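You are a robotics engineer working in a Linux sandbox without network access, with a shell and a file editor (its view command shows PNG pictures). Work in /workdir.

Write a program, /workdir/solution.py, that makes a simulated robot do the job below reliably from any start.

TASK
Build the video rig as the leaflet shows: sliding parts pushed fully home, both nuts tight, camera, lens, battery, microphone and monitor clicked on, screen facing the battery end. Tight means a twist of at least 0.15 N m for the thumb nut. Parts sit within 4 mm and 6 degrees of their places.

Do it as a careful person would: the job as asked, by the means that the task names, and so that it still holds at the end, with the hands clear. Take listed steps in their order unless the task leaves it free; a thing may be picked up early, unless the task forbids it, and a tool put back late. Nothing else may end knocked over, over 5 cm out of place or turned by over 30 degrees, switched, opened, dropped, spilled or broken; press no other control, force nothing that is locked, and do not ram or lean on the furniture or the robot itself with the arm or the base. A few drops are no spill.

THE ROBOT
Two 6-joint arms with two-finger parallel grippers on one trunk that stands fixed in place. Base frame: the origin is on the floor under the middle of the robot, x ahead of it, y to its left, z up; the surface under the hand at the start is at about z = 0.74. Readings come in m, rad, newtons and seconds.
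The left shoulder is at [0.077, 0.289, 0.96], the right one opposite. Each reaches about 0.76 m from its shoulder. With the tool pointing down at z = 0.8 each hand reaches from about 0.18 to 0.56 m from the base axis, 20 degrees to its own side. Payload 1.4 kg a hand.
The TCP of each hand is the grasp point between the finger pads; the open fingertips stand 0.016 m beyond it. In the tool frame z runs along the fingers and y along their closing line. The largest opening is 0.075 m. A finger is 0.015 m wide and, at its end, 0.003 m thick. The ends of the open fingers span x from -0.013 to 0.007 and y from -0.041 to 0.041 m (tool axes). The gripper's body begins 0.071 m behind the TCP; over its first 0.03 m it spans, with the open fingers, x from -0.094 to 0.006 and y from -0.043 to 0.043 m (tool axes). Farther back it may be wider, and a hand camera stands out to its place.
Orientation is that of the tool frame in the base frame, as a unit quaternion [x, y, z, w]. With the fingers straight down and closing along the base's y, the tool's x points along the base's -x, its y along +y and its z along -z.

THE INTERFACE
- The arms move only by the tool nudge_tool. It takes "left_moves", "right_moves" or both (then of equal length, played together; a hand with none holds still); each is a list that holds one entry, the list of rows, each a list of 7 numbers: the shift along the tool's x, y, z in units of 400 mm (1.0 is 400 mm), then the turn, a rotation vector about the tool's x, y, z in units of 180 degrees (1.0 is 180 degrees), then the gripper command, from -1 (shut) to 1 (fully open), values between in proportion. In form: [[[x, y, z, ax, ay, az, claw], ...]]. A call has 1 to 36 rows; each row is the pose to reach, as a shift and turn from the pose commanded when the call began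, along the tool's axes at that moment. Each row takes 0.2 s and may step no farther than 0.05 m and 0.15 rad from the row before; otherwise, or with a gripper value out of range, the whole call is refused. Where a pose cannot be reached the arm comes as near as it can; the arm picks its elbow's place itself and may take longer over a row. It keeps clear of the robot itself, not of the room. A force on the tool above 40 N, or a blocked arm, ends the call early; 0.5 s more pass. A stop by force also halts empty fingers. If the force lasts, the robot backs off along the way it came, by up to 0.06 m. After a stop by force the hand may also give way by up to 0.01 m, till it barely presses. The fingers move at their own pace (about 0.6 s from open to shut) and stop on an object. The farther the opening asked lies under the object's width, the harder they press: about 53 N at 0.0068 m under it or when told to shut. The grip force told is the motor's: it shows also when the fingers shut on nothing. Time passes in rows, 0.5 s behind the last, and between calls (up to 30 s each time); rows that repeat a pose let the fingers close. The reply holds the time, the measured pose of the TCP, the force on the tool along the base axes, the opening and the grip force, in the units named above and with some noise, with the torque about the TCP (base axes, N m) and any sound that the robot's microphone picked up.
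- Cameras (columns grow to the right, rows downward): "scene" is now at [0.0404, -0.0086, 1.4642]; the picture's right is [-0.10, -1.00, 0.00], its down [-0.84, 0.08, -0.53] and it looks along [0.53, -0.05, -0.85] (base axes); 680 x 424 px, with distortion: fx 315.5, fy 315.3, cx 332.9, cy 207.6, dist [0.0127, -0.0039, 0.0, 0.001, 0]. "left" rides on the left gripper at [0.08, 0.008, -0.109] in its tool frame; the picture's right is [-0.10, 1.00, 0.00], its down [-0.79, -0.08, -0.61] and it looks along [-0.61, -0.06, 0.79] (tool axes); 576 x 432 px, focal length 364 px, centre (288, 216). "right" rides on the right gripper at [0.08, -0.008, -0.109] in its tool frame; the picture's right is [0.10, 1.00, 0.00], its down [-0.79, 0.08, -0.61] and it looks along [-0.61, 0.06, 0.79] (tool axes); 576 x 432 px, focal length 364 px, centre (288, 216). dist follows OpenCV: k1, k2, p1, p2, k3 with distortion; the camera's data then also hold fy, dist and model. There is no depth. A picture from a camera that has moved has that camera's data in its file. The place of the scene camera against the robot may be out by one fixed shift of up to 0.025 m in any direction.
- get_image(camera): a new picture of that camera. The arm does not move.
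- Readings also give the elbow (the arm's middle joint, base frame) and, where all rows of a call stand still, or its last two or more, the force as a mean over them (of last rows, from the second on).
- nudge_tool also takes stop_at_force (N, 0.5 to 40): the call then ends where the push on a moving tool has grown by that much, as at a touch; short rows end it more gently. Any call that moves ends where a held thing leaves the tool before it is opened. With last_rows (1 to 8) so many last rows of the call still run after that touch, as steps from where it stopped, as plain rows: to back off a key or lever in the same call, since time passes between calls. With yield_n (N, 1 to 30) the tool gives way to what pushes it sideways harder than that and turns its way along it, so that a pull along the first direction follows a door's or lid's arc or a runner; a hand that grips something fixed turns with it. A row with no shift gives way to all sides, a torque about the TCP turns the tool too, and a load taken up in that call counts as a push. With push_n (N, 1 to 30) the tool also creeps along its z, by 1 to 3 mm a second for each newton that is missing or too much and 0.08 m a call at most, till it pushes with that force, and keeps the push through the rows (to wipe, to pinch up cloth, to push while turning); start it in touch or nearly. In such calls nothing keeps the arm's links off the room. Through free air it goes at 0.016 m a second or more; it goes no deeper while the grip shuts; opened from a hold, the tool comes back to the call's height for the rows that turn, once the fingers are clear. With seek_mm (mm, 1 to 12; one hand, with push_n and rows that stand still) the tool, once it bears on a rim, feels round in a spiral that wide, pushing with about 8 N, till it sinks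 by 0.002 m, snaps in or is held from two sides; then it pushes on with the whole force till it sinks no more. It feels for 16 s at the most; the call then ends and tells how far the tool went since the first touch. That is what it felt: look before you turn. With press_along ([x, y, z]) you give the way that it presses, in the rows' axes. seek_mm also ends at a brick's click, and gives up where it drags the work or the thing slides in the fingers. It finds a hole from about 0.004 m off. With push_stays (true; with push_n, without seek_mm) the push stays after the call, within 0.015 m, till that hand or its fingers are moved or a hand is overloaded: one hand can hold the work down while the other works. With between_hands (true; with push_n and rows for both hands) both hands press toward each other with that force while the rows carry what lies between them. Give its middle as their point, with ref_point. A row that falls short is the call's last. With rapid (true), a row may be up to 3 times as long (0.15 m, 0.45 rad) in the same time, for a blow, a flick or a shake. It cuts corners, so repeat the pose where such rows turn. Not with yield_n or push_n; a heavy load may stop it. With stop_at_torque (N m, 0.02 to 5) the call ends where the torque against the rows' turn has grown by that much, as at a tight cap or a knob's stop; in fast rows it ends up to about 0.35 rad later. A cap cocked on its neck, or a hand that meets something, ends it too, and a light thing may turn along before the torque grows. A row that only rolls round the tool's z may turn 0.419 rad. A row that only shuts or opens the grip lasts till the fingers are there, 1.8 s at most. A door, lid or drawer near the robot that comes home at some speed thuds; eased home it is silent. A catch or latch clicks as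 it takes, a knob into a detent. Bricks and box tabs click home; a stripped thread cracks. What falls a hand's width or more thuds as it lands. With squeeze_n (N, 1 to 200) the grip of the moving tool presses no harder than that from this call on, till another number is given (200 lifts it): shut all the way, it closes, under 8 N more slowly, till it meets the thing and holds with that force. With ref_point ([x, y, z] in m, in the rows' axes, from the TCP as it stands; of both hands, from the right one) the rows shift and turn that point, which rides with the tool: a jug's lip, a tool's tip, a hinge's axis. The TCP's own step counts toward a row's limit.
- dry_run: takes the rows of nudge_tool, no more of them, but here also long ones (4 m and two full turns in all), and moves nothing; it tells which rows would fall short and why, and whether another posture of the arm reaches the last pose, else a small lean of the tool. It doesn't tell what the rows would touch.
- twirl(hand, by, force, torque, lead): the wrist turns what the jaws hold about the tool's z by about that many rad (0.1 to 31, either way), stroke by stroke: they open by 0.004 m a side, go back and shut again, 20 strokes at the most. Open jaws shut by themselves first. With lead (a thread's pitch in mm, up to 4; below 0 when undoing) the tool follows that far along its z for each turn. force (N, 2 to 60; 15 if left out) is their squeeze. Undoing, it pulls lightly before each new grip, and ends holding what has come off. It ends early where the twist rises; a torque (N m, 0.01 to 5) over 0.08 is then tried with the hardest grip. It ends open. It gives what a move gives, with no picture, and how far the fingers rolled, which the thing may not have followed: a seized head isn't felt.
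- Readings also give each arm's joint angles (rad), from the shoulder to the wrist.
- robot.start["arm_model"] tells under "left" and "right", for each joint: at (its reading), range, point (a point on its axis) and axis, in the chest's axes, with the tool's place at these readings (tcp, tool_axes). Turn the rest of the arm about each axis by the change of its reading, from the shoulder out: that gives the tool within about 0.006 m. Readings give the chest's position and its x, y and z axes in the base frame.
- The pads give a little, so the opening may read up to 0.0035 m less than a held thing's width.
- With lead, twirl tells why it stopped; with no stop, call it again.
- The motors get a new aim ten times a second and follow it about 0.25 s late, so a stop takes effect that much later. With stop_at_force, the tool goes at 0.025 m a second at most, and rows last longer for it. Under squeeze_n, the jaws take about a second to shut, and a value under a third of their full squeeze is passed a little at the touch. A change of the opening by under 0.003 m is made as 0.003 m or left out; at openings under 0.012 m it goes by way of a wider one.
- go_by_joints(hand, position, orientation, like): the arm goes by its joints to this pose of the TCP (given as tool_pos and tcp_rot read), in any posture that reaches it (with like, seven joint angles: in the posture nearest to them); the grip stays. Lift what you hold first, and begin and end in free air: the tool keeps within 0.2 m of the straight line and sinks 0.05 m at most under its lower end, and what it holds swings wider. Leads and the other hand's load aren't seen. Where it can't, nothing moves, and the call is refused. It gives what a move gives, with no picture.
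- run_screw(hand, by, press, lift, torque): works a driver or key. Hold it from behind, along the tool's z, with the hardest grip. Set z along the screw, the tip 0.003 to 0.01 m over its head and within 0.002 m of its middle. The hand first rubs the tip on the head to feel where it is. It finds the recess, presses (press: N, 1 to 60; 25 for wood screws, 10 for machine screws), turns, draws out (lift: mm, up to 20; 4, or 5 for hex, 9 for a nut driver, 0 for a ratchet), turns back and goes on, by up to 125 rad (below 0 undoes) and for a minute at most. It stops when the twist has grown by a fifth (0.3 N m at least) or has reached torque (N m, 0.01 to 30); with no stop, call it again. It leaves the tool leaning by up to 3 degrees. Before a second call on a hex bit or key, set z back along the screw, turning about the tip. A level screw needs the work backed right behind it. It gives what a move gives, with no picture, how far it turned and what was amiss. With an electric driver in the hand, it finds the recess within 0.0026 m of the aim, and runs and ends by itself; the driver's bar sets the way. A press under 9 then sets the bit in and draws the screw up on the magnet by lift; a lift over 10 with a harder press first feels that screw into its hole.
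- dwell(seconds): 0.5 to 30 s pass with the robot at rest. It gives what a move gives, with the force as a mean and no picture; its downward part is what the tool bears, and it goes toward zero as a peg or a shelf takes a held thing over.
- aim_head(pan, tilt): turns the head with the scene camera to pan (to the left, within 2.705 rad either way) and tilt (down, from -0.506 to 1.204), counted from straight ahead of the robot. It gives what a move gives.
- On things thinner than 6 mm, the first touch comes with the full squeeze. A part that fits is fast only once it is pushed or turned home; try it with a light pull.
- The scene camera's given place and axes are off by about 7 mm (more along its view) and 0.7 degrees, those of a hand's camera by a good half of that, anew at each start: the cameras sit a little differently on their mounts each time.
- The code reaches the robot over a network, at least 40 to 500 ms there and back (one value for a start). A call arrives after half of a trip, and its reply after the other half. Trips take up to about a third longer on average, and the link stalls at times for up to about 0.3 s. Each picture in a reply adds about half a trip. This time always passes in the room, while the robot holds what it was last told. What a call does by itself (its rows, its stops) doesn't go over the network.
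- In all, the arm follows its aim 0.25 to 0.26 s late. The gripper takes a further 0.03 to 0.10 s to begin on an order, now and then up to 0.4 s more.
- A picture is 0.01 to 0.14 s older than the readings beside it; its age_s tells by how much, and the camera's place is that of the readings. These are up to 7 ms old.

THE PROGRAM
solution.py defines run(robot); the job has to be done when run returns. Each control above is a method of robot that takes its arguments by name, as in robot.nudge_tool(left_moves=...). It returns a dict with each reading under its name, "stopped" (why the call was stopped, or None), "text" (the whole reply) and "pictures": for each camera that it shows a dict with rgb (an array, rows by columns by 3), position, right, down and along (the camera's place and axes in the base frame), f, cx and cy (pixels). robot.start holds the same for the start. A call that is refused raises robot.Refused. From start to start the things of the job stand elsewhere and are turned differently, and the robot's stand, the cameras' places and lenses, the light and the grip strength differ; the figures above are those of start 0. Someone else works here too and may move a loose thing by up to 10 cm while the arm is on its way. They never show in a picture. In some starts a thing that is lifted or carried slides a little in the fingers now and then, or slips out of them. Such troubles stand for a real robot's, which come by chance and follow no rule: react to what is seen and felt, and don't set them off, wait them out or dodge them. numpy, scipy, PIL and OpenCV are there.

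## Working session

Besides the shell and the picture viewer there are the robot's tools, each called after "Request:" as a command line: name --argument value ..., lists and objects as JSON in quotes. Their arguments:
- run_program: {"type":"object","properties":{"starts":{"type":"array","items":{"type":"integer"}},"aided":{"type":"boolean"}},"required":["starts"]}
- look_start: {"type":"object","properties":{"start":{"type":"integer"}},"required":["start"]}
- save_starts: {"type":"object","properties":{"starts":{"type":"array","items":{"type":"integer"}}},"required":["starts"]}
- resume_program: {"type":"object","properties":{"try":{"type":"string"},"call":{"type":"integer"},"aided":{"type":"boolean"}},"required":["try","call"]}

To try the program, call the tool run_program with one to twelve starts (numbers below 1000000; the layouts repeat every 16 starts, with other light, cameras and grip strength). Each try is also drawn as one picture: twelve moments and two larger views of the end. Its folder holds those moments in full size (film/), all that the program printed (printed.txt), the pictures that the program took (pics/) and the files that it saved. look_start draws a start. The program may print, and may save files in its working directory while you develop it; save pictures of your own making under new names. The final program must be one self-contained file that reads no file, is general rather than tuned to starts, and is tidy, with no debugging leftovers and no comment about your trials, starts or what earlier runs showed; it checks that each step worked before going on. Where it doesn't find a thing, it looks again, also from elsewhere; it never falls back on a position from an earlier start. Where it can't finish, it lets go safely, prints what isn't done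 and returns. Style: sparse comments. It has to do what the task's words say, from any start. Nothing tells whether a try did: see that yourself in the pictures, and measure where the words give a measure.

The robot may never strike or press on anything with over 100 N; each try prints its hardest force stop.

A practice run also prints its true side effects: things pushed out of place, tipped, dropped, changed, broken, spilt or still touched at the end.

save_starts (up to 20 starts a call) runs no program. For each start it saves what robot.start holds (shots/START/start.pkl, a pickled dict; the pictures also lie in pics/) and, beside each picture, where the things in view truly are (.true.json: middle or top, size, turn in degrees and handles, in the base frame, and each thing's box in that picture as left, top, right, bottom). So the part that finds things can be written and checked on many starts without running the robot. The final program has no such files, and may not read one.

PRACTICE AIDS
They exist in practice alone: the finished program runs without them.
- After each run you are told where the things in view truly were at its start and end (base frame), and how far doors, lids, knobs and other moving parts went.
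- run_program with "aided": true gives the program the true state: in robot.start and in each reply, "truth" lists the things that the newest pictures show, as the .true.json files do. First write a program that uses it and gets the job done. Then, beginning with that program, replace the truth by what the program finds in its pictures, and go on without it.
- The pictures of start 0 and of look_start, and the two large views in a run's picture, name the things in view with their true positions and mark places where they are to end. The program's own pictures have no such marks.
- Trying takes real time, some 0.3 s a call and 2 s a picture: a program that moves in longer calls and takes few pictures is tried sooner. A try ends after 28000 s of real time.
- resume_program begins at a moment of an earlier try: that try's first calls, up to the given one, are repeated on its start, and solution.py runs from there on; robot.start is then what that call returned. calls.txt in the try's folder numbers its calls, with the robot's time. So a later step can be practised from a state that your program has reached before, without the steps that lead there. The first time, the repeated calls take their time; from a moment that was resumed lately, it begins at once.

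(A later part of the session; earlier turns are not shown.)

Request:
run_program --starts '[32,33,34,35,36,37,38,7]' --aided true

```text
start 32: the program crashed; ended at 176 s after 74 calls; force stops 0; side effects: none; picture: runs/034_start32/film.png
truly, at the start (base frame, m): rig base middle [0.541, 0.092, 0.769], turned -150.0 degrees; support rod middle [0.411, 0.327, 0.759], turned 162.0 degrees; support rod middle [0.459, 0.312, 0.759], turned 162.0 degrees; focus unit middle [0.622, 0.274, 0.774], turned -104.0 degrees; matte box middle [0.588, 0.398, 0.794], turned -81.0 degrees; filter frame middle [0.669, 0.473, 0.795], turned -90.0 degrees; top plate middle [0.655, -0.251, 0.749], turned 36.0 degrees; box camera middle [0.356, -0.018, 0.769], turned 102.0 degrees; camera lens middle [0.366, 0.14, 0.77], turned -179.0 degrees; rig battery middle [0.457, -0.438, 0.756], turned 93.0 degrees; thumb nut middle [0.365, -0.353, 0.748], turned -66.0 degrees; thumb nut middle [0.66, -0.045, 0.748], turned -89.0 degrees; camera microphone middle [0.463, -0.151, 0.755], turned -177.0 degrees; camera monitor middle [0.626, -0.456, 0.752], turned 35.0 degrees; rod rest middle [0.435, 0.319, 0.749], turned -108.0 degrees; lens rest middle [0.367, 0.144, 0.746], turned -88.0 degrees
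truly, at the end (base frame, m): rig base middle [0.541, 0.092, 0.769], turned -150.0 degrees; support rod middle [0.411, 0.327, 0.759], turned 162.0 degrees; support rod middle [0.459, 0.312, 0.759], turned 162.0 degrees; focus unit middle [0.622, 0.274, 0.774], turned -104.0 degrees; matte box middle [0.588, 0.398, 0.794], turned -81.0 degrees; filter frame middle [0.669, 0.473, 0.795], turned -90.0 degrees; top plate middle [0.655, -0.251, 0.749], turned 36.0 degrees; box camera middle [0.356, -0.018, 0.769], turned 102.0 degrees; camera lens middle [0.366, 0.14, 0.77], turned -179.0 degrees; rig battery middle [0.457, -0.438, 0.756], turned 93.0 degrees; thumb nut middle [0.365, -0.353, 0.748], turned -66.0 degrees; camera microphone middle [0.463, -0.151, 0.755], turned -177.0 degrees; camera monitor middle [0.626, -0.456, 0.752], turned 35.0 degrees; rod rest middle [0.435, 0.319, 0.749], turned -108.0 degrees
Traceback (most recent call last):
  File "solution.py", line 17, in run
    pickle.dump((robot.start,log,list(T.values())),open('shots.pkl','wb')); save(w,'survey')
                                                                            ~~~~^^^^^^^^^^^^
  File "/workdir/dev/harness.py", line 21, in save
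    P(open(f'ck_{tag}.pkl','wb')).dump((w.__dict__,r.n)); sys.modules['kin'].dbg(f'[ck {tag} call {r.n}]')
    ~~~~~~~~~~~~~~~~~~~~~~~~~~~~~~~~~~^^^^^^^^^^^^^^^^^^
AttributeError: Can't get local object 'run.<locals>.f'

start 33: the program crashed; ended at 86 s after 38 calls; force stops 0; side effects: none; picture: runs/034_start33/film.png
truly, at the start (base frame, m): rig base middle [0.358, -0.113, 0.769], turned 98.0 degrees; support rod middle [0.239, 0.263, 0.759], turned -179.0 degrees; focus unit middle [0.394, 0.102, 0.774], turned -24.0 degrees; matte box middle [0.499, 0.137, 0.794], turned -26.0 degrees; filter frame middle [0.399, 0.359, 0.795], turned -96.0 degrees; top plate middle [0.514, -0.177, 0.749], turned -121.0 degrees; box camera middle [0.35, -0.407, 0.769], turned 2.0 degrees; camera lens middle [0.231, 0.055, 0.77], turned 168.0 degrees; rig battery middle [0.479, -0.363, 0.756], turned 160.0 degrees; thumb nut middle [0.418, 0.273, 0.748], turned 108.0 degrees; camera microphone middle [0.608, -0.469, 0.755], turned -30.0 degrees; camera monitor middle [0.291, -0.282, 0.752], turned 163.0 degrees; lens rest middle [0.234, 0.059, 0.746], turned -101.0 degrees; rod rest middle [0.214, 0.262, 0.749], turned -89.0 degrees; filter rest middle [0.399, 0.359, 0.755], turned -96.0 degrees; leaflet middle [0.705, 0.03, 0.873], turned -86.0 degrees
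truly, at the end (base frame, m): rig base middle [0.358, -0.113, 0.769], turned 98.0 degrees; support rod middle [0.189, 0.262, 0.759], turned -179.0 degrees; support rod middle [0.239, 0.263, 0.759], turned -179.0 degrees; focus unit middle [0.394, 0.102, 0.774], turned -24.0 degrees; matte box middle [0.499, 0.137, 0.794], turned -26.0 degrees; filter frame middle [0.399, 0.359, 0.795], turned -96.0 degrees; top plate middle [0.514, -0.177, 0.749], turned -121.0 degrees; box camera middle [0.35, -0.407, 0.769], turned 2.0 degrees; camera lens middle [0.231, 0.055, 0.77], turned 168.0 degrees; rig battery middle [0.479, -0.363, 0.756], turned 160.0 degrees; thumb nut middle [0.418, 0.273, 0.748], turned 108.0 degrees; thumb nut middle [0.192, -0.419, 0.748], turned 37.0 degrees; camera microphone middle [0.608, -0.469, 0.755], turned -30.0 degrees; camera monitor middle [0.291, -0.282, 0.752], turned 163.0 degrees; filter rest middle [0.399, 0.359, 0.755], turned -96.0 degrees; rod rest middle [0.214, 0.262, 0.749], turned -89.0 degrees
Traceback (most recent call last):
  File "solution.py", line 17, in run
    pickle.dump((robot.start,log,list(T.values())),open('shots.pkl','wb')); save(w,'survey')
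                                                                            ~~~~^^^^^^^^^^^^
  File "/workdir/dev/harness.py", line 21, in save
    P(open(f'ck_{tag}.pkl','wb')).dump((w.__dict__,r.n)); sys.modules['kin'].dbg(f'[ck {tag} call {r.n}]')
    ~~~~~~~~~~~~~~~~~~~~~~~~~~~~~~~~~~^^^^^^^^^^^^^^^^^^
AttributeError: Can't get local object 'run.<locals>.f'

start 34: the program crashed; ended at 72 s after 38 calls; force stops 0; side effects: none; picture: runs/034_start34/film.png
truly, at the start (base frame, m): rig base middle [0.49, 0.093, 0.769], turned -130.0 degrees; support rod middle [0.275, 0.323, 0.759], turned -155.0 degrees; support rod middle [0.32, 0.344, 0.759], turned -155.0 degrees; focus unit middle [0.449, 0.269, 0.774], turned -91.0 degrees; matte box middle [0.595, 0.301, 0.794], turned 150.0 degrees; filter frame middle [0.44, 0.43, 0.795], turned -118.0 degrees; top plate middle [0.676, -0.383, 0.749], turned 118.0 degrees; box camera middle [0.402, -0.247, 0.769], turned -26.0 degrees; camera lens middle [0.29, -0.008, 0.77], turned -172.0 degrees; rig battery middle [0.271, -0.273, 0.756], turned -86.0 degrees; thumb nut middle [0.259, -0.341, 0.748], turned -29.0 degrees; thumb nut middle [0.529, -0.071, 0.748], turned 35.0 degrees; camera microphone middle [0.319, -0.437, 0.755], turned 170.0 degrees; camera monitor middle [0.377, -0.124, 0.752], turned 9.0 degrees; lens rest middle [0.291, -0.004, 0.746], turned -82.0 degrees; rod rest middle [0.298, 0.334, 0.749], turned -65.0 degrees
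truly, at the end (base frame, m): rig base middle [0.49, 0.093, 0.769], turned -130.0 degrees; support rod middle [0.275, 0.323, 0.759], turned -155.0 degrees; support rod middle [0.32, 0.344, 0.759], turned -155.0 degrees; focus unit middle [0.449, 0.269, 0.774], turned -91.0 degrees; matte box middle [0.595, 0.301, 0.794], turned 150.0 degrees; filter frame middle [0.44, 0.43, 0.795], turned -118.0 degrees; top plate middle [0.676, -0.383, 0.749], turned 118.0 degrees; box camera middle [0.402, -0.247, 0.769], turned -26.0 degrees; camera lens middle [0.29, -0.008, 0.77], turned -172.0 degrees; rig battery middle [0.271, -0.273, 0.756], turned -86.0 degrees; thumb nut middle [0.259, -0.341, 0.748], turned -29.0 degrees; camera microphone middle [0.319, -0.437, 0.755], turned 170.0 degrees; camera monitor middle [0.377, -0.124, 0.752], turned 9.0 degrees; rod rest middle [0.298, 0.334, 0.749], turned -65.0 degrees; filter rest middle [0.44, 0.43, 0.755], turned -118.0 degrees; lens rest middle [0.291, -0.004, 0.746], turned -82.0 degrees
Traceback (most recent call last):
  File "solution.py", line 17, in run
    pickle.dump((robot.start,log,list(T.values())),open('shots.pkl','wb')); save(w,'survey')
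                                                                            ~~~~^^^^^^^^^^^^
  File "/workdir/dev/harness.py", line 21, in save
    P(open(f'ck_{tag}.pkl','wb')).dump((w.__dict__,r.n)); sys.modules['kin'].dbg(f'[ck {tag} call {r.n}]')
    ~~~~~~~~~~~~~~~~~~~~~~~~~~~~~~~~~~^^^^^^^^^^^^^^^^^^
AttributeError: Can't get local object 'run.<locals>.f'

start 35: the program crashed; ended at 80 s after 38 calls; force stops 0; side effects: none; picture: runs/034_start35/film.png
truly, at the start (base frame, m): rig base middle [0.435, 0.081, 0.769], turned 74.0 degrees; support rod middle [0.335, 0.45, 0.759], turned 150.0 degrees; support rod middle [0.378, 0.426, 0.759], turned 150.0 degrees; focus unit middle [0.583, 0.056, 0.774], turned 172.0 degrees; matte box middle [0.569, 0.339, 0.794], turned -78.0 degrees; filter frame middle [0.505, 0.494, 0.795], turned -60.0 degrees; top plate middle [0.4, -0.187, 0.749], turned -93.0 degrees; box camera middle [0.283, -0.02, 0.769], turned 174.0 degrees; camera lens middle [0.267, 0.161, 0.77], turned -168.0 degrees; rig battery middle [0.272, -0.252, 0.756], turned -134.0 degrees; thumb nut middle [0.607, 0.229, 0.748], turned 142.0 degrees; thumb nut middle [0.458, 0.254, 0.748], turned 97.0 degrees; camera microphone middle [0.658, -0.128, 0.755], turned -3.0 degrees; camera monitor middle [0.521, -0.258, 0.752], turned 139.0 degrees; rod rest middle [0.356, 0.438, 0.749], turned -120.0 degrees; filter rest middle [0.505, 0.494, 0.755], turned -60.0 degrees
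truly, at the end (base frame, m): rig base middle [0.435, 0.081, 0.769], turned 74.0 degrees; support rod middle [0.335, 0.45, 0.759], turned 150.0 degrees; support rod middle [0.378, 0.426, 0.759], turned 150.0 degrees; focus unit middle [0.583, 0.056, 0.774], turned 172.0 degrees; matte box middle [0.569, 0.339, 0.794], turned -78.0 degrees; filter frame middle [0.505, 0.494, 0.795], turned -60.0 degrees; top plate middle [0.4, -0.187, 0.749], turned -93.0 degrees; box camera middle [0.283, -0.02, 0.769], turned 174.0 degrees; camera lens middle [0.267, 0.161, 0.77], turned -168.0 degrees; rig battery middle [0.272, -0.252, 0.756], turned -134.0 degrees; thumb nut middle [0.458, 0.254, 0.748], turned 97.0 degrees; camera microphone middle [0.658, -0.128, 0.755], turned -3.0 degrees; camera monitor middle [0.521, -0.258, 0.752], turned 139.0 degrees; rod rest middle [0.356, 0.438, 0.749], turned -120.0 degrees; filter rest middle [0.505, 0.494, 0.755], turned -60.0 degrees; lens rest middle [0.268, 0.165, 0.746], turned -78.0 degrees
Traceback (most recent call last):
  File "solution.py", line 17, in run
    pickle.dump((robot.start,log,list(T.values())),open('shots.pkl','wb')); save(w,'survey')
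                                                                            ~~~~^^^^^^^^^^^^
  File "/workdir/dev/harness.py", line 21, in save
    P(open(f'ck_{tag}.pkl','wb')).dump((w.__dict__,r.n)); sys.modules['kin'].dbg(f'[ck {tag} call {r.n}]')
    ~~~~~~~~~~~~~~~~~~~~~~~~~~~~~~~~~~^^^^^^^^^^^^^^^^^^
AttributeError: Can't get local object 'run.<locals>.f'

start 36: the program crashed; ended at 76 s after 38 calls; force stops 0; side effects: none; picture: runs/034_start36/film.png
truly, at the start (base frame, m): rig base middle [0.379, 0.08, 0.769], turned -85.0 degrees; support rod middle [0.238, 0.434, 0.759], turned 155.0 degrees; support rod middle [0.284, 0.413, 0.759], turned 155.0 degrees; focus unit middle [0.463, 0.334, 0.774], turned 43.0 degrees; matte box middle [0.241, 0.656, 0.794], turned -69.0 degrees; top plate middle [0.557, -0.323, 0.749], turned 98.0 degrees; box camera middle [0.292, -0.359, 0.769], turned -19.0 degrees; camera lens middle [0.236, 0.152, 0.77], turned 151.0 degrees; rig battery middle [0.409, -0.087, 0.756], turned 19.0 degrees; thumb nut middle [0.271, -0.077, 0.748], turned 29.0 degrees; thumb nut middle [0.23, 0.034, 0.748], turned -156.0 degrees; camera microphone middle [0.284, -0.245, 0.755], turned 0.0 degrees; camera monitor middle [0.644, -0.128, 0.752], turned -172.0 degrees; lens rest middle [0.24, 0.155, 0.746], turned -119.0 degrees; rod rest middle [0.261, 0.424, 0.749], turned -115.0 degrees; leaflet middle [0.706, 0.186, 0.873], turned -91.0 degrees
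truly, at the end (base frame, m): rig base middle [0.379, 0.08, 0.769], turned -85.0 degrees; support rod middle [0.238, 0.434, 0.759], turned 155.0 degrees; support rod middle [0.284, 0.413, 0.759], turned 155.0 degrees; focus unit middle [0.463, 0.334, 0.774], turned 43.0 degrees; matte box middle [0.241, 0.656, 0.794], turned -69.0 degrees; filter frame middle [0.507, 0.586, 0.795], turned -81.0 degrees; top plate middle [0.557, -0.323, 0.749], turned 98.0 degrees; box camera middle [0.292, -0.359, 0.769], turned -19.0 degrees; camera lens middle [0.236, 0.152, 0.77], turned 151.0 degrees; rig battery middle [0.409, -0.087, 0.756], turned 19.0 degrees; thumb nut middle [0.271, -0.077, 0.748], turned 29.0 degrees; thumb nut middle [0.23, 0.034, 0.748], turned -156.0 degrees; camera microphone middle [0.284, -0.245, 0.755], turned 0.0 degrees; camera monitor middle [0.644, -0.128, 0.752], turned -172.0 degrees; rod rest middle [0.261, 0.424, 0.749], turned -115.0 degrees; filter rest middle [0.507, 0.586, 0.755], turned -81.0 degrees
Traceback (most recent call last):
  File "solution.py", line 17, in run
    pickle.dump((robot.start,log,list(T.values())),open('shots.pkl','wb')); save(w,'survey')
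                                                                            ~~~~^^^^^^^^^^^^
  File "/workdir/dev/harness.py", line 21, in save
    P(open(f'ck_{tag}.pkl','wb')).dump((w.__dict__,r.n)); sys.modules['kin'].dbg(f'[ck {tag} call {r.n}]')
    ~~~~~~~~~~~~~~~~~~~~~~~~~~~~~~~~~~^^^^^^^^^^^^^^^^^^
AttributeError: Can't get local object 'run.<locals>.f'

start 37: the program crashed; ended at 77 s after 38 calls; force stops 0; side effects: none; picture: runs/034_start37/film.png
truly, at the start (base frame, m): rig base middle [0.452, -0.047, 0.769], turned -98.0 degrees; support rod middle [0.33, 0.286, 0.759], turned -175.0 degrees; support rod middle [0.38, 0.29, 0.759], turned -175.0 degrees; focus unit middle [0.614, -0.04, 0.774], turned -49.0 degrees; matte box middle [0.517, 0.169, 0.794], turned 141.0 degrees; filter frame middle [0.427, 0.459, 0.795], turned -101.0 degrees; top plate middle [0.478, -0.315, 0.749], turned 59.0 degrees; box camera middle [0.332, -0.302, 0.769], turned 97.0 degrees; camera lens middle [0.354, 0.11, 0.77], turned 175.0 degrees; rig battery middle [0.398, -0.456, 0.756], turned 158.0 degrees; thumb nut middle [0.608, 0.058, 0.748], turned 12.0 degrees; thumb nut middle [0.321, -0.442, 0.748], turned 114.0 degrees; camera microphone middle [0.638, -0.281, 0.755], turned -120.0 degrees; camera monitor middle [0.553, -0.49, 0.752], turned 40.0 degrees; rod rest middle [0.355, 0.288, 0.749], turned -85.0 degrees; filter rest middle [0.427, 0.459, 0.755], turned -101.0 degrees
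truly, at the end (base frame, m): rig base middle [0.452, -0.047, 0.769], turned -98.0 degrees; support rod middle [0.33, 0.286, 0.759], turned -175.0 degrees; support rod middle [0.38, 0.29, 0.759], turned -175.0 degrees; focus unit middle [0.614, -0.04, 0.774], turned -49.0 degrees; matte box middle [0.517, 0.169, 0.794], turned 141.0 degrees; filter frame middle [0.427, 0.459, 0.795], turned -101.0 degrees; top plate middle [0.478, -0.315, 0.749], turned 59.0 degrees; box camera middle [0.332, -0.302, 0.769], turned 97.0 degrees; camera lens middle [0.354, 0.11, 0.77], turned 175.0 degrees; rig battery middle [0.398, -0.456, 0.756], turned 158.0 degrees; thumb nut middle [0.321, -0.442, 0.748], turned 114.0 degrees; camera microphone middle [0.638, -0.281, 0.755], turned -120.0 degrees; camera monitor middle [0.553, -0.49, 0.752], turned 40.0 degrees; filter rest middle [0.427, 0.459, 0.755], turned -101.0 degrees; rod rest middle [0.355, 0.288, 0.749], turned -85.0 degrees
Traceback (most recent call last):
  File "solution.py", line 17, in run
    pickle.dump((robot.start,log,list(T.values())),open('shots.pkl','wb')); save(w,'survey')
                                                                            ~~~~^^^^^^^^^^^^
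  File "/workdir/dev/harness.py", line 21, in save
    P(open(f'ck_{tag}.pkl','wb')).dump((w.__dict__,r.n)); sys.modules['kin'].dbg(f'[ck {tag} call {r.n}]')
    ~~~~~~~~~~~~~~~~~~~~~~~~~~~~~~~~~~^^^^^^^^^^^^^^^^^^
AttributeError: Can't get local object 'run.<locals>.f'

start 38: the program crashed; ended at 72 s after 38 calls; force stops 0; side effects: none; picture: runs/034_start38/film.png
truly, at the start (base frame, m): rig base middle [0.377, 0.14, 0.769], turned 98.0 degrees; support rod middle [0.223, 0.465, 0.759], turned 160.0 degrees; support rod middle [0.27, 0.448, 0.759], turned 160.0 degrees; focus unit middle [0.523, 0.233, 0.774], turned 2.0 degrees; matte box middle [0.475, 0.621, 0.794], turned 55.0 degrees; filter frame middle [0.41, 0.38, 0.795], turned -115.0 degrees; top plate middle [0.339, -0.379, 0.749], turned 67.0 degrees; box camera middle [0.404, -0.166, 0.769], turned 154.0 degrees; camera lens middle [0.219, 0.195, 0.77], turned 160.0 degrees; rig battery middle [0.422, -0.024, 0.756], turned -48.0 degrees; thumb nut middle [0.197, -0.075, 0.748], turned -171.0 degrees; thumb nut middle [0.255, -0.031, 0.748], turned 100.0 degrees; camera microphone middle [0.534, -0.282, 0.755], turned 99.0 degrees; camera monitor middle [0.233, -0.281, 0.752], turned 25.0 degrees; rod rest middle [0.247, 0.457, 0.749], turned -110.0 degrees; filter rest middle [0.41, 0.38, 0.755], turned -115.0 degrees
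truly, at the end (base frame, m): rig base middle [0.377, 0.14, 0.769], turned 98.0 degrees; support rod middle [0.223, 0.465, 0.759], turned 160.0 degrees; support rod middle [0.27, 0.448, 0.759], turned 160.0 degrees; focus unit middle [0.523, 0.233, 0.774], turned 2.0 degrees; matte box middle [0.475, 0.621, 0.794], turned 55.0 degrees; filter frame middle [0.41, 0.38, 0.795], turned -115.0 degrees; top plate middle [0.339, -0.379, 0.749], turned 67.0 degrees; box camera middle [0.404, -0.166, 0.769], turned 154.0 degrees; camera lens middle [0.219, 0.195, 0.77], turned 160.0 degrees; rig battery middle [0.422, -0.024, 0.756], turned -48.0 degrees; thumb nut middle [0.197, -0.075, 0.748], turned -171.0 degrees; thumb nut middle [0.255, -0.031, 0.748], turned 100.0 degrees; camera microphone middle [0.534, -0.282, 0.755], turned 99.0 degrees; camera monitor middle [0.233, -0.281, 0.752], turned 25.0 degrees; rod rest middle [0.247, 0.457, 0.749], turned -110.0 degrees; filter rest middle [0.41, 0.38, 0.755], turned -115.0 degrees
Traceback (most recent call last):
  File "solution.py", line 17, in run
    pickle.dump((robot.start,log,list(T.values())),open('shots.pkl','wb')); save(w,'survey')
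                                                                            ~~~~^^^^^^^^^^^^
  File "/workdir/dev/harness.py", line 21, in save
    P(open(f'ck_{tag}.pkl','wb')).dump((w.__dict__,r.n)); sys.modules['kin'].dbg(f'[ck {tag} call {r.n}]')
    ~~~~~~~~~~~~~~~~~~~~~~~~~~~~~~~~~~^^^^^^^^^^^^^^^^^^
AttributeError: Can't get local object 'run.<locals>.f'

start 7: the program crashed; ended at 275 s after 112 calls; force stops 0; side effects: none; picture: runs/034_start7/film.png
truly, at the start (base frame, m): rig base middle [0.388, -0.017, 0.769], turned 18.0 degrees; support rod middle [0.328, 0.334, 0.759], turned -172.0 degrees; support rod middle [0.377, 0.341, 0.759], turned -172.0 degrees; focus unit middle [0.662, 0.322, 0.774], turned -146.0 degrees; matte box middle [0.526, 0.291, 0.794], turned -15.0 degrees; filter frame middle [0.516, 0.465, 0.795], turned -60.0 degrees; top plate middle [0.545, -0.201, 0.749], turned -19.0 degrees; box camera middle [0.38, -0.215, 0.769], turned 171.0 degrees; camera lens middle [0.409, 0.153, 0.77], turned -160.0 degrees; rig battery middle [0.438, -0.337, 0.756], turned -171.0 degrees; thumb nut middle [0.611, -0.091, 0.748], turned 102.0 degrees; thumb nut middle [0.527, 0.147, 0.748], turned -92.0 degrees; camera microphone middle [0.623, 0.027, 0.755], turned 108.0 degrees; camera monitor middle [0.541, -0.417, 0.752], turned -116.0 degrees; rod rest middle [0.353, 0.338, 0.749], turned -82.0 degrees; filter rest middle [0.516, 0.465, 0.755], turned -60.0 degrees
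truly, at the end (base frame, m): rig base middle [0.388, -0.017, 0.769], turned 18.0 degrees; support rod middle [0.328, 0.334, 0.759], turned -172.0 degrees; support rod middle [0.377, 0.341, 0.759], turned -172.0 degrees; focus unit middle [0.662, 0.322, 0.774], turned -146.0 degrees; matte box middle [0.526, 0.291, 0.794], turned -15.0 degrees; filter frame middle [0.516, 0.465, 0.795], turned -60.0 degrees; top plate middle [0.545, -0.201, 0.749], turned -19.0 degrees; box camera middle [0.38, -0.215, 0.769], turned 171.0 degrees; camera lens middle [0.409, 0.153, 0.77], turned -160.0 degrees; rig battery middle [0.438, -0.337, 0.756], turned -171.0 degrees; camera monitor middle [0.541, -0.417, 0.752], turned -116.0 degrees; rod rest middle [0.353, 0.338, 0.749], turned -82.0 degrees; filter rest middle [0.516, 0.465, 0.755], turned -60.0 degrees
not found: battery
Traceback (most recent call last):
  File "solution.py", line 17, in run
    pickle.dump((robot.start,log,list(T.values())),open('shots.pkl','wb')); save(w,'survey')
                                                                            ~~~~^^^^^^^^^^^^
  File "/workdir/dev/harness.py", line 21, in save
    P(open(f'ck_{tag}.pkl','wb')).dump((w.__dict__,r.n)); sys.modules['kin'].dbg(f'[ck {tag} call {r.n}]')
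    ~~~~~~~~~~~~~~~~~~~~~~~~~~~~~~~~~~^^^^^^^^^^^^^^^^^^
AttributeError: Can't get local object 'run.<locals>.f'
```

Request:
run_program --starts '[40,41,42,43,44,45,14,47]' --aided true

```text
start 40: the program crashed; ended at 91 s after 38 calls; force stops 0; side effects: none; picture: runs/035_start40/film.png
truly, at the start (base frame, m): rig base middle [0.452, 0.09, 0.769], turned 0.0 degrees; support rod middle [0.252, 0.33, 0.759], turned -173.0 degrees; support rod middle [0.302, 0.336, 0.759], turned -173.0 degrees; focus unit middle [0.421, -0.07, 0.774], turned 110.0 degrees; matte box middle [0.384, 0.302, 0.794], turned -156.0 degrees; filter frame middle [0.52, 0.449, 0.795], turned -88.0 degrees; top plate middle [0.413, -0.281, 0.749], turned -108.0 degrees; box camera middle [0.567, -0.247, 0.769], turned 165.0 degrees; camera lens middle [0.316, 0.04, 0.77], turned -167.0 degrees; rig battery middle [0.299, -0.186, 0.756], turned -150.0 degrees; thumb nut middle [0.338, 0.169, 0.748], turned 118.0 degrees; thumb nut middle [0.257, 0.155, 0.748], turned 108.0 degrees; camera microphone middle [0.557, -0.093, 0.755], turned -68.0 degrees; camera monitor middle [0.349, -0.489, 0.752], turned -109.0 degrees; lens rest middle [0.317, 0.044, 0.746], turned -76.0 degrees; rod rest middle [0.277, 0.333, 0.749], turned -83.0 degrees
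truly, at the end (base frame, m): rig base middle [0.452, 0.09, 0.769], turned 0.0 degrees; support rod middle [0.252, 0.33, 0.759], turned -173.0 degrees; support rod middle [0.302, 0.336, 0.759], turned -173.0 degrees; focus unit middle [0.421, -0.07, 0.774], turned 110.0 degrees; matte box middle [0.384, 0.302, 0.794], turned -156.0 degrees; filter frame middle [0.52, 0.449, 0.795], turned -88.0 degrees; top plate middle [0.413, -0.281, 0.749], turned -108.0 degrees; box camera middle [0.567, -0.247, 0.769], turned 165.0 degrees; camera lens middle [0.316, 0.04, 0.77], turned -167.0 degrees; rig battery middle [0.299, -0.186, 0.756], turned -150.0 degrees; thumb nut middle [0.338, 0.169, 0.748], turned 118.0 degrees; thumb nut middle [0.257, 0.155, 0.748], turned 108.0 degrees; camera microphone middle [0.557, -0.093, 0.755], turned -68.0 degrees; camera monitor middle [0.349, -0.489, 0.752], turned -109.0 degrees; rod rest middle [0.277, 0.333, 0.749], turned -83.0 degrees; leaflet middle [0.75, -0.057, 0.873], turned -91.0 degrees
Traceback (most recent call last):
  File "solution.py", line 17, in run
    pickle.dump((robot.start,log,list(T.values())),open('shots.pkl','wb')); save(w,'survey')
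                                                                            ~~~~^^^^^^^^^^^^
  File "/workdir/dev/harness.py", line 21, in save
    P(open(f'ck_{tag}.pkl','wb')).dump((w.__dict__,r.n)); sys.modules['kin'].dbg(f'[ck {tag} call {r.n}]')
    ~~~~~~~~~~~~~~~~~~~~~~~~~~~~~~~~~~^^^^^^^^^^^^^^^^^^
AttributeError: Can't get local object 'run.<locals>.f'

start 41: the program crashed; ended at 77 s after 38 calls; force stops 0; side effects: none; picture: runs/035_start41/film.png
truly, at the start (base frame, m): rig base middle [0.409, -0.037, 0.769], turned -111.0 degrees; support rod middle [0.309, 0.387, 0.759], turned -160.0 degrees; support rod middle [0.356, 0.404, 0.759], turned -160.0 degrees; focus unit middle [0.492, 0.134, 0.774], turned 129.0 degrees; matte box middle [0.699, 0.367, 0.794], turned -152.0 degrees; filter frame middle [0.453, 0.334, 0.795], turned -80.0 degrees; top plate middle [0.501, -0.251, 0.749], turned 178.0 degrees; box camera middle [0.274, -0.262, 0.769], turned 60.0 degrees; camera lens middle [0.365, 0.131, 0.77], turned 173.0 degrees; rig battery middle [0.516, -0.419, 0.756], turned -120.0 degrees; thumb nut middle [0.358, 0.239, 0.748], turned 160.0 degrees; thumb nut middle [0.586, -0.191, 0.748], turned 83.0 degrees; camera microphone middle [0.578, -0.041, 0.755], turned -100.0 degrees; camera monitor middle [0.408, -0.374, 0.752], turned 21.0 degrees; rod rest middle [0.332, 0.395, 0.749], turned -70.0 degrees; filter rest middle [0.453, 0.334, 0.755], turned -80.0 degrees
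truly, at the end (base frame, m): rig base middle [0.409, -0.037, 0.769], turned -111.0 degrees; support rod middle [0.309, 0.387, 0.759], turned -160.0 degrees; support rod middle [0.356, 0.404, 0.759], turned -160.0 degrees; focus unit middle [0.492, 0.134, 0.774], turned 129.0 degrees; matte box middle [0.699, 0.367, 0.794], turned -152.0 degrees; filter frame middle [0.453, 0.334, 0.795], turned -80.0 degrees; top plate middle [0.501, -0.251, 0.749], turned 178.0 degrees; box camera middle [0.274, -0.262, 0.769], turned 60.0 degrees; camera lens middle [0.365, 0.131, 0.77], turned 173.0 degrees; rig battery middle [0.516, -0.419, 0.756], turned -120.0 degrees; camera microphone middle [0.578, -0.041, 0.755], turned -100.0 degrees; camera monitor middle [0.408, -0.374, 0.752], turned 21.0 degrees; rod rest middle [0.332, 0.395, 0.749], turned -70.0 degrees; filter rest middle [0.453, 0.334, 0.755], turned -80.0 degrees; leaflet middle [0.753, -0.04, 0.873], turned -96.0 degrees
Traceback (most recent call last):
  File "solution.py", line 17, in run
    pickle.dump((robot.start,log,list(T.values())),open('shots.pkl','wb')); save(w,'survey')
                                                                            ~~~~^^^^^^^^^^^^
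  File "/workdir/dev/harness.py", line 21, in save
    P(open(f'ck_{tag}.pkl','wb')).dump((w.__dict__,r.n)); sys.modules['kin'].dbg(f'[ck {tag} call {r.n}]')
    ~~~~~~~~~~~~~~~~~~~~~~~~~~~~~~~~~~^^^^^^^^^^^^^^^^^^
AttributeError: Can't get local object 'run.<locals>.f'

start 42: the program crashed; ended at 80 s after 38 calls; force stops 0; side effects: none; picture: runs/035_start42/film.png
truly, at the start (base frame, m): rig base middle [0.377, -0.079, 0.769], turned 19.0 degrees; support rod middle [0.355, 0.291, 0.759], turned -179.0 degrees; support rod middle [0.405, 0.291, 0.759], turned -179.0 degrees; focus unit middle [0.592, 0.191, 0.774], turned -177.0 degrees; matte box middle [0.509, 0.29, 0.794], turned 5.0 degrees; filter frame middle [0.437, 0.467, 0.795], turned -76.0 degrees; top plate middle [0.311, -0.283, 0.749], turned 68.0 degrees; box camera middle [0.5, -0.244, 0.769], turned 96.0 degrees; camera lens middle [0.392, 0.119, 0.77], turned 175.0 degrees; rig battery middle [0.577, -0.388, 0.756], turned 61.0 degrees; thumb nut middle [0.58, 0.069, 0.748], turned 98.0 degrees; thumb nut middle [0.596, 0.016, 0.748], turned 120.0 degrees; camera microphone middle [0.59, -0.157, 0.755], turned -94.0 degrees; camera monitor middle [0.341, -0.475, 0.752], turned 138.0 degrees; rod rest middle [0.38, 0.291, 0.749], turned -89.0 degrees; filter rest middle [0.437, 0.467, 0.755], turned -76.0 degrees
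truly, at the end (base frame, m): rig base middle [0.377, -0.079, 0.769], turned 19.0 degrees; support rod middle [0.355, 0.291, 0.759], turned -179.0 degrees; support rod middle [0.405, 0.291, 0.759], turned -179.0 degrees; focus unit middle [0.592, 0.191, 0.774], turned -177.0 degrees; matte box middle [0.509, 0.29, 0.794], turned 5.0 degrees; filter frame middle [0.437, 0.467, 0.795], turned -76.0 degrees; top plate middle [0.311, -0.283, 0.749], turned 68.0 degrees; box camera middle [0.5, -0.244, 0.769], turned 96.0 degrees; camera lens middle [0.392, 0.119, 0.77], turned 175.0 degrees; rig battery middle [0.577, -0.388, 0.756], turned 61.0 degrees; camera microphone middle [0.59, -0.157, 0.755], turned -94.0 degrees; camera monitor middle [0.341, -0.475, 0.752], turned 138.0 degrees; filter rest middle [0.437, 0.467, 0.755], turned -76.0 degrees; rod rest middle [0.38, 0.291, 0.749], turned -89.0 degrees; leaflet middle [0.759, -0.044, 0.873], turned -91.0 degrees
Traceback (most recent call last):
  File "solution.py", line 17, in run
    pickle.dump((robot.start,log,list(T.values())),open('shots.pkl','wb')); save(w,'survey')
                                                                            ~~~~^^^^^^^^^^^^
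  File "/workdir/dev/harness.py", line 21, in save
    P(open(f'ck_{tag}.pkl','wb')).dump((w.__dict__,r.n)); sys.modules['kin'].dbg(f'[ck {tag} call {r.n}]')
    ~~~~~~~~~~~~~~~~~~~~~~~~~~~~~~~~~~^^^^^^^^^^^^^^^^^^
AttributeError: Can't get local object 'run.<locals>.f'

start 43: the program crashed; ended at 75 s after 38 calls; force stops 0; side effects: none; picture: runs/035_start43/film.png
truly, at the start (base frame, m): rig base middle [0.3, -0.111, 0.769], turned 76.0 degrees; support rod middle [0.221, 0.311, 0.759], turned 169.0 degrees; support rod middle [0.27, 0.302, 0.759], turned 169.0 degrees; focus unit middle [0.481, 0.134, 0.774], turned 103.0 degrees; matte box middle [0.645, 0.269, 0.794], turned 164.0 degrees; filter frame middle [0.506, 0.434, 0.795], turned -58.0 degrees; top plate middle [0.449, -0.464, 0.749], turned 157.0 degrees; box camera middle [0.25, -0.27, 0.784], turned -90.0 degrees; camera lens middle [0.252, 0.109, 0.77], turned 142.0 degrees; rig battery middle [0.452, -0.313, 0.756], turned 66.0 degrees; thumb nut middle [0.388, 0.024, 0.748], turned -110.0 degrees; thumb nut middle [0.188, -0.366, 0.748], turned -173.0 degrees; camera microphone middle [0.49, -0.115, 0.755], turned 94.0 degrees; camera monitor middle [0.255, -0.397, 0.752], turned 34.0 degrees; rod rest middle [0.245, 0.306, 0.749], turned -101.0 degrees; filter rest middle [0.506, 0.434, 0.755], turned -58.0 degrees
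truly, at the end (base frame, m): rig base middle [0.3, -0.111, 0.769], turned 76.0 degrees; support rod middle [0.221, 0.311, 0.759], turned 169.0 degrees; support rod middle [0.27, 0.302, 0.759], turned 169.0 degrees; focus unit middle [0.481, 0.134, 0.774], turned 103.0 degrees; matte box middle [0.645, 0.269, 0.794], turned 164.0 degrees; filter frame middle [0.506, 0.434, 0.795], turned -58.0 degrees; top plate middle [0.449, -0.464, 0.749], turned 157.0 degrees; box camera middle [0.25, -0.27, 0.784], turned -90.0 degrees; camera lens middle [0.252, 0.109, 0.77], turned 142.0 degrees; rig battery middle [0.452, -0.313, 0.756], turned 66.0 degrees; thumb nut middle [0.388, 0.024, 0.748], turned -110.0 degrees; thumb nut middle [0.188, -0.366, 0.748], turned -173.0 degrees; camera microphone middle [0.49, -0.115, 0.755], turned 94.0 degrees; camera monitor middle [0.255, -0.397, 0.752], turned 34.0 degrees; rod rest middle [0.245, 0.306, 0.749], turned -101.0 degrees; leaflet middle [0.688, -0.08, 0.873], turned -87.0 degrees
Traceback (most recent call last):
  File "solution.py", line 17, in run
    pickle.dump((robot.start,log,list(T.values())),open('shots.pkl','wb')); save(w,'survey')
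                                                                            ~~~~^^^^^^^^^^^^
  File "/workdir/dev/harness.py", line 21, in save
    P(open(f'ck_{tag}.pkl','wb')).dump((w.__dict__,r.n)); sys.modules['kin'].dbg(f'[ck {tag} call {r.n}]')
    ~~~~~~~~~~~~~~~~~~~~~~~~~~~~~~~~~~^^^^^^^^^^^^^^^^^^
AttributeError: Can't get local object 'run.<locals>.f'

start 44: the program crashed; ended at 83 s after 38 calls; force stops 0; side effects: none; picture: runs/035_start44/film.png
truly, at the start (base frame, m): rig base middle [0.492, -0.105, 0.769], turned -45.0 degrees; support rod middle [0.25, 0.216, 0.759], turned -174.0 degrees; support rod middle [0.3, 0.221, 0.759], turned -174.0 degrees; focus unit middle [0.435, 0.246, 0.774], turned -144.0 degrees; matte box middle [0.418, 0.092, 0.794], turned 165.0 degrees; top plate middle [0.52, -0.282, 0.749], turned 8.0 degrees; box camera middle [0.357, -0.334, 0.769], turned 99.0 degrees; camera lens middle [0.291, -0.031, 0.77], turned 154.0 degrees; rig battery middle [0.323, -0.477, 0.756], turned 174.0 degrees; thumb nut middle [0.25, -0.173, 0.748], turned -13.0 degrees; thumb nut middle [0.41, -0.448, 0.748], turned -156.0 degrees; camera microphone middle [0.538, -0.534, 0.755], turned 44.0 degrees; camera monitor middle [0.49, -0.385, 0.752], turned -111.0 degrees; lens rest middle [0.294, -0.028, 0.746], turned -115.0 degrees; rod rest middle [0.275, 0.218, 0.749], turned -84.0 degrees
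truly, at the end (base frame, m): rig base middle [0.492, -0.105, 0.769], turned -45.0 degrees; support rod middle [0.25, 0.216, 0.759], turned -174.0 degrees; support rod middle [0.3, 0.221, 0.759], turned -174.0 degrees; focus unit middle [0.435, 0.246, 0.774], turned -144.0 degrees; matte box middle [0.418, 0.092, 0.794], turned 165.0 degrees; filter frame middle [0.47, 0.384, 0.795], turned -66.0 degrees; top plate middle [0.52, -0.282, 0.749], turned 8.0 degrees; box camera middle [0.357, -0.334, 0.769], turned 99.0 degrees; camera lens middle [0.291, -0.031, 0.77], turned 154.0 degrees; rig battery middle [0.323, -0.477, 0.756], turned 174.0 degrees; thumb nut middle [0.25, -0.173, 0.748], turned -13.0 degrees; thumb nut middle [0.41, -0.448, 0.748], turned -156.0 degrees; camera microphone middle [0.538, -0.534, 0.755], turned 44.0 degrees; camera monitor middle [0.49, -0.385, 0.752], turned -111.0 degrees; lens rest middle [0.294, -0.028, 0.746], turned -115.0 degrees; rod rest middle [0.275, 0.218, 0.749], turned -84.0 degrees
Traceback (most recent call last):
  File "solution.py", line 17, in run
    pickle.dump((robot.start,log,list(T.values())),open('shots.pkl','wb')); save(w,'survey')
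                                                                            ~~~~^^^^^^^^^^^^
  File "/workdir/dev/harness.py", line 21, in save
    P(open(f'ck_{tag}.pkl','wb')).dump((w.__dict__,r.n)); sys.modules['kin'].dbg(f'[ck {tag} call {r.n}]')
    ~~~~~~~~~~~~~~~~~~~~~~~~~~~~~~~~~~^^^^^^^^^^^^^^^^^^
AttributeError: Can't get local object 'run.<locals>.f'

start 45: the program crashed; ended at 72 s after 38 calls; force stops 0; side effects: none; picture: runs/035_start45/film.png
truly, at the start (base frame, m): rig base middle [0.43, 0.081, 0.769], turned 23.0 degrees; support rod middle [0.296, 0.298, 0.759], turned -178.0 degrees; support rod middle [0.346, 0.3, 0.759], turned -178.0 degrees; focus unit middle [0.473, 0.343, 0.774], turned -115.0 degrees; matte box middle [0.599, 0.439, 0.794], turned -32.0 degrees; filter frame middle [0.429, 0.461, 0.795], turned -95.0 degrees; top plate middle [0.52, -0.275, 0.749], turned -1.0 degrees; box camera middle [0.273, -0.41, 0.769], turned 175.0 degrees; camera lens middle [0.273, 0.137, 0.77], turned 171.0 degrees; rig battery middle [0.382, -0.366, 0.756], turned 173.0 degrees; thumb nut middle [0.561, 0.044, 0.748], turned -102.0 degrees; thumb nut middle [0.236, -0.094, 0.748], turned 140.0 degrees; camera microphone middle [0.584, -0.085, 0.755], turned 117.0 degrees; camera monitor middle [0.624, -0.416, 0.752], turned -173.0 degrees; filter rest middle [0.429, 0.461, 0.755], turned -95.0 degrees; rod rest middle [0.321, 0.299, 0.749], turned -88.0 degrees
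truly, at the end (base frame, m): rig base middle [0.43, 0.081, 0.769], turned 23.0 degrees; support rod middle [0.296, 0.298, 0.759], turned -178.0 degrees; support rod middle [0.346, 0.3, 0.759], turned -178.0 degrees; focus unit middle [0.473, 0.343, 0.774], turned -115.0 degrees; matte box middle [0.599, 0.439, 0.794], turned -32.0 degrees; filter frame middle [0.429, 0.461, 0.795], turned -95.0 degrees; top plate middle [0.52, -0.275, 0.749], turned -1.0 degrees; box camera middle [0.273, -0.41, 0.769], turned 175.0 degrees; camera lens middle [0.273, 0.137, 0.77], turned 171.0 degrees; rig battery middle [0.382, -0.366, 0.756], turned 173.0 degrees; thumb nut middle [0.561, 0.044, 0.748], turned -102.0 degrees; thumb nut middle [0.236, -0.094, 0.748], turned 140.0 degrees; camera microphone middle [0.584, -0.085, 0.755], turned 117.0 degrees; camera monitor middle [0.624, -0.416, 0.752], turned -173.0 degrees; filter rest middle [0.429, 0.461, 0.755], turned -95.0 degrees; rod rest middle [0.321, 0.299, 0.749], turned -88.0 degrees
Traceback (most recent call last):
  File "solution.py", line 17, in run
    pickle.dump((robot.start,log,list(T.values())),open('shots.pkl','wb')); save(w,'survey')
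                                                                            ~~~~^^^^^^^^^^^^
  File "/workdir/dev/harness.py", line 21, in save
    P(open(f'ck_{tag}.pkl','wb')).dump((w.__dict__,r.n)); sys.modules['kin'].dbg(f'[ck {tag} call {r.n}]')
    ~~~~~~~~~~~~~~~~~~~~~~~~~~~~~~~~~~^^^^^^^^^^^^^^^^^^
AttributeError: Can't get local object 'run.<locals>.f'

start 14: the program crashed; ended at 178 s after 72 calls; force stops 0; side effects: none; picture: runs/035_start14/film.png
truly, at the start (base frame, m): rig base middle [0.387, 0.085, 0.769], turned -89.0 degrees; support rod middle [0.213, 0.307, 0.759], turned 173.0 degrees; support rod middle [0.263, 0.301, 0.759], turned 173.0 degrees; focus unit middle [0.464, 0.247, 0.774], turned 106.0 degrees; matte box middle [0.533, 0.127, 0.794], turned -159.0 degrees; filter frame middle [0.418, 0.384, 0.795], turned -77.0 degrees; top plate middle [0.536, -0.036, 0.749], turned -82.0 degrees; box camera middle [0.308, -0.418, 0.769], turned 48.0 degrees; camera lens middle [0.194, 0.047, 0.77], turned -179.0 degrees; rig battery middle [0.285, -0.065, 0.756], turned -161.0 degrees; thumb nut middle [0.203, -0.278, 0.748], turned -25.0 degrees; thumb nut middle [0.245, -0.186, 0.748], turned -15.0 degrees; camera microphone middle [0.416, -0.194, 0.755], turned 39.0 degrees; camera monitor middle [0.283, -0.265, 0.752], turned 2.0 degrees; lens rest middle [0.196, 0.051, 0.746], turned -89.0 degrees; rod rest middle [0.238, 0.304, 0.749], turned -97.0 degrees
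truly, at the end (base frame, m): rig base middle [0.387, 0.085, 0.769], turned -89.0 degrees; support rod middle [0.213, 0.307, 0.759], turned 173.0 degrees; support rod middle [0.263, 0.301, 0.759], turned 173.0 degrees; focus unit middle [0.464, 0.247, 0.774], turned 106.0 degrees; matte box middle [0.533, 0.127, 0.794], turned -159.0 degrees; filter frame middle [0.418, 0.384, 0.795], turned -77.0 degrees; top plate middle [0.536, -0.036, 0.749], turned -82.0 degrees; box camera middle [0.308, -0.418, 0.769], turned 48.0 degrees; camera lens middle [0.194, 0.047, 0.77], turned -179.0 degrees; rig battery middle [0.285, -0.065, 0.756], turned -161.0 degrees; thumb nut middle [0.203, -0.278, 0.748], turned -25.0 degrees; thumb nut middle [0.245, -0.186, 0.748], turned -15.0 degrees; camera microphone middle [0.416, -0.194, 0.755], turned 39.0 degrees; camera monitor middle [0.283, -0.265, 0.752], turned 2.0 degrees; rod rest middle [0.238, 0.304, 0.749], turned -97.0 degrees; filter rest middle [0.418, 0.384, 0.755], turned -77.0 degrees
Traceback (most recent call last):
  File "solution.py", line 17, in run
    pickle.dump((robot.start,log,list(T.values())),open('shots.pkl','wb')); save(w,'survey')
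                                                                            ~~~~^^^^^^^^^^^^
  File "/workdir/dev/harness.py", line 21, in save
    P(open(f'ck_{tag}.pkl','wb')).dump((w.__dict__,r.n)); sys.modules['kin'].dbg(f'[ck {tag} call {r.n}]')
    ~~~~~~~~~~~~~~~~~~~~~~~~~~~~~~~~~~^^^^^^^^^^^^^^^^^^
AttributeError: Can't get local object 'run.<locals>.f'

start 47: the program crashed; ended at 74 s after 38 calls; force stops 0; side effects: none; picture: runs/035_start47/film.png
truly, at the start (base frame, m): rig base middle [0.445, 0.122, 0.769], turned 162.0 degrees; support rod middle [0.241, 0.459, 0.759], turned -173.0 degrees; support rod middle [0.291, 0.464, 0.759], turned -173.0 degrees; focus unit middle [0.414, 0.335, 0.774], turned -40.0 degrees; matte box middle [0.555, 0.33, 0.794], turned -171.0 degrees; filter frame middle [0.417, 0.459, 0.795], turned -125.0 degrees; top plate middle [0.412, -0.238, 0.749], turned 179.0 degrees; box camera middle [0.217, -0.305, 0.769], turned 95.0 degrees; camera lens middle [0.274, 0.11, 0.77], turned -150.0 degrees; rig battery middle [0.255, -0.135, 0.756], turned -57.0 degrees; thumb nut middle [0.51, -0.026, 0.748], turned 169.0 degrees; camera microphone middle [0.366, -0.381, 0.755], turned -106.0 degrees; camera monitor middle [0.537, -0.096, 0.752], turned -93.0 degrees; rod rest middle [0.266, 0.461, 0.749], turned -83.0 degrees; filter rest middle [0.417, 0.459, 0.755], turned -125.0 degrees; lens rest middle [0.274, 0.114, 0.746], turned -60.0 degrees
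truly, at the end (base frame, m): rig base middle [0.445, 0.122, 0.769], turned 162.0 degrees; support rod middle [0.241, 0.459, 0.759], turned -173.0 degrees; support rod middle [0.291, 0.464, 0.759], turned -173.0 degrees; focus unit middle [0.414, 0.335, 0.774], turned -40.0 degrees; matte box middle [0.555, 0.33, 0.794], turned -171.0 degrees; filter frame middle [0.417, 0.459, 0.795], turned -125.0 degrees; top plate middle [0.412, -0.238, 0.749], turned 179.0 degrees; box camera middle [0.217, -0.305, 0.769], turned 95.0 degrees; camera lens middle [0.274, 0.11, 0.77], turned -150.0 degrees; rig battery middle [0.255, -0.135, 0.756], turned -57.0 degrees; camera microphone middle [0.366, -0.381, 0.755], turned -106.0 degrees; camera monitor middle [0.537, -0.096, 0.752], turned -93.0 degrees; rod rest middle [0.266, 0.461, 0.749], turned -83.0 degrees; filter rest middle [0.417, 0.459, 0.755], turned -125.0 degrees
Traceback (most recent call last):
  File "solution.py", line 17, in run
    pickle.dump((robot.start,log,list(T.values())),open('shots.pkl','wb')); save(w,'survey')
                                                                            ~~~~^^^^^^^^^^^^
  File "/workdir/dev/harness.py", line 21, in save
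    P(open(f'ck_{tag}.pkl','wb')).dump((w.__dict__,r.n)); sys.modules['kin'].dbg(f'[ck {tag} call {r.n}]')
    ~~~~~~~~~~~~~~~~~~~~~~~~~~~~~~~~~~^^^^^^^^^^^^^^^^^^
AttributeError: Can't get local object 'run.<locals>.f'
```

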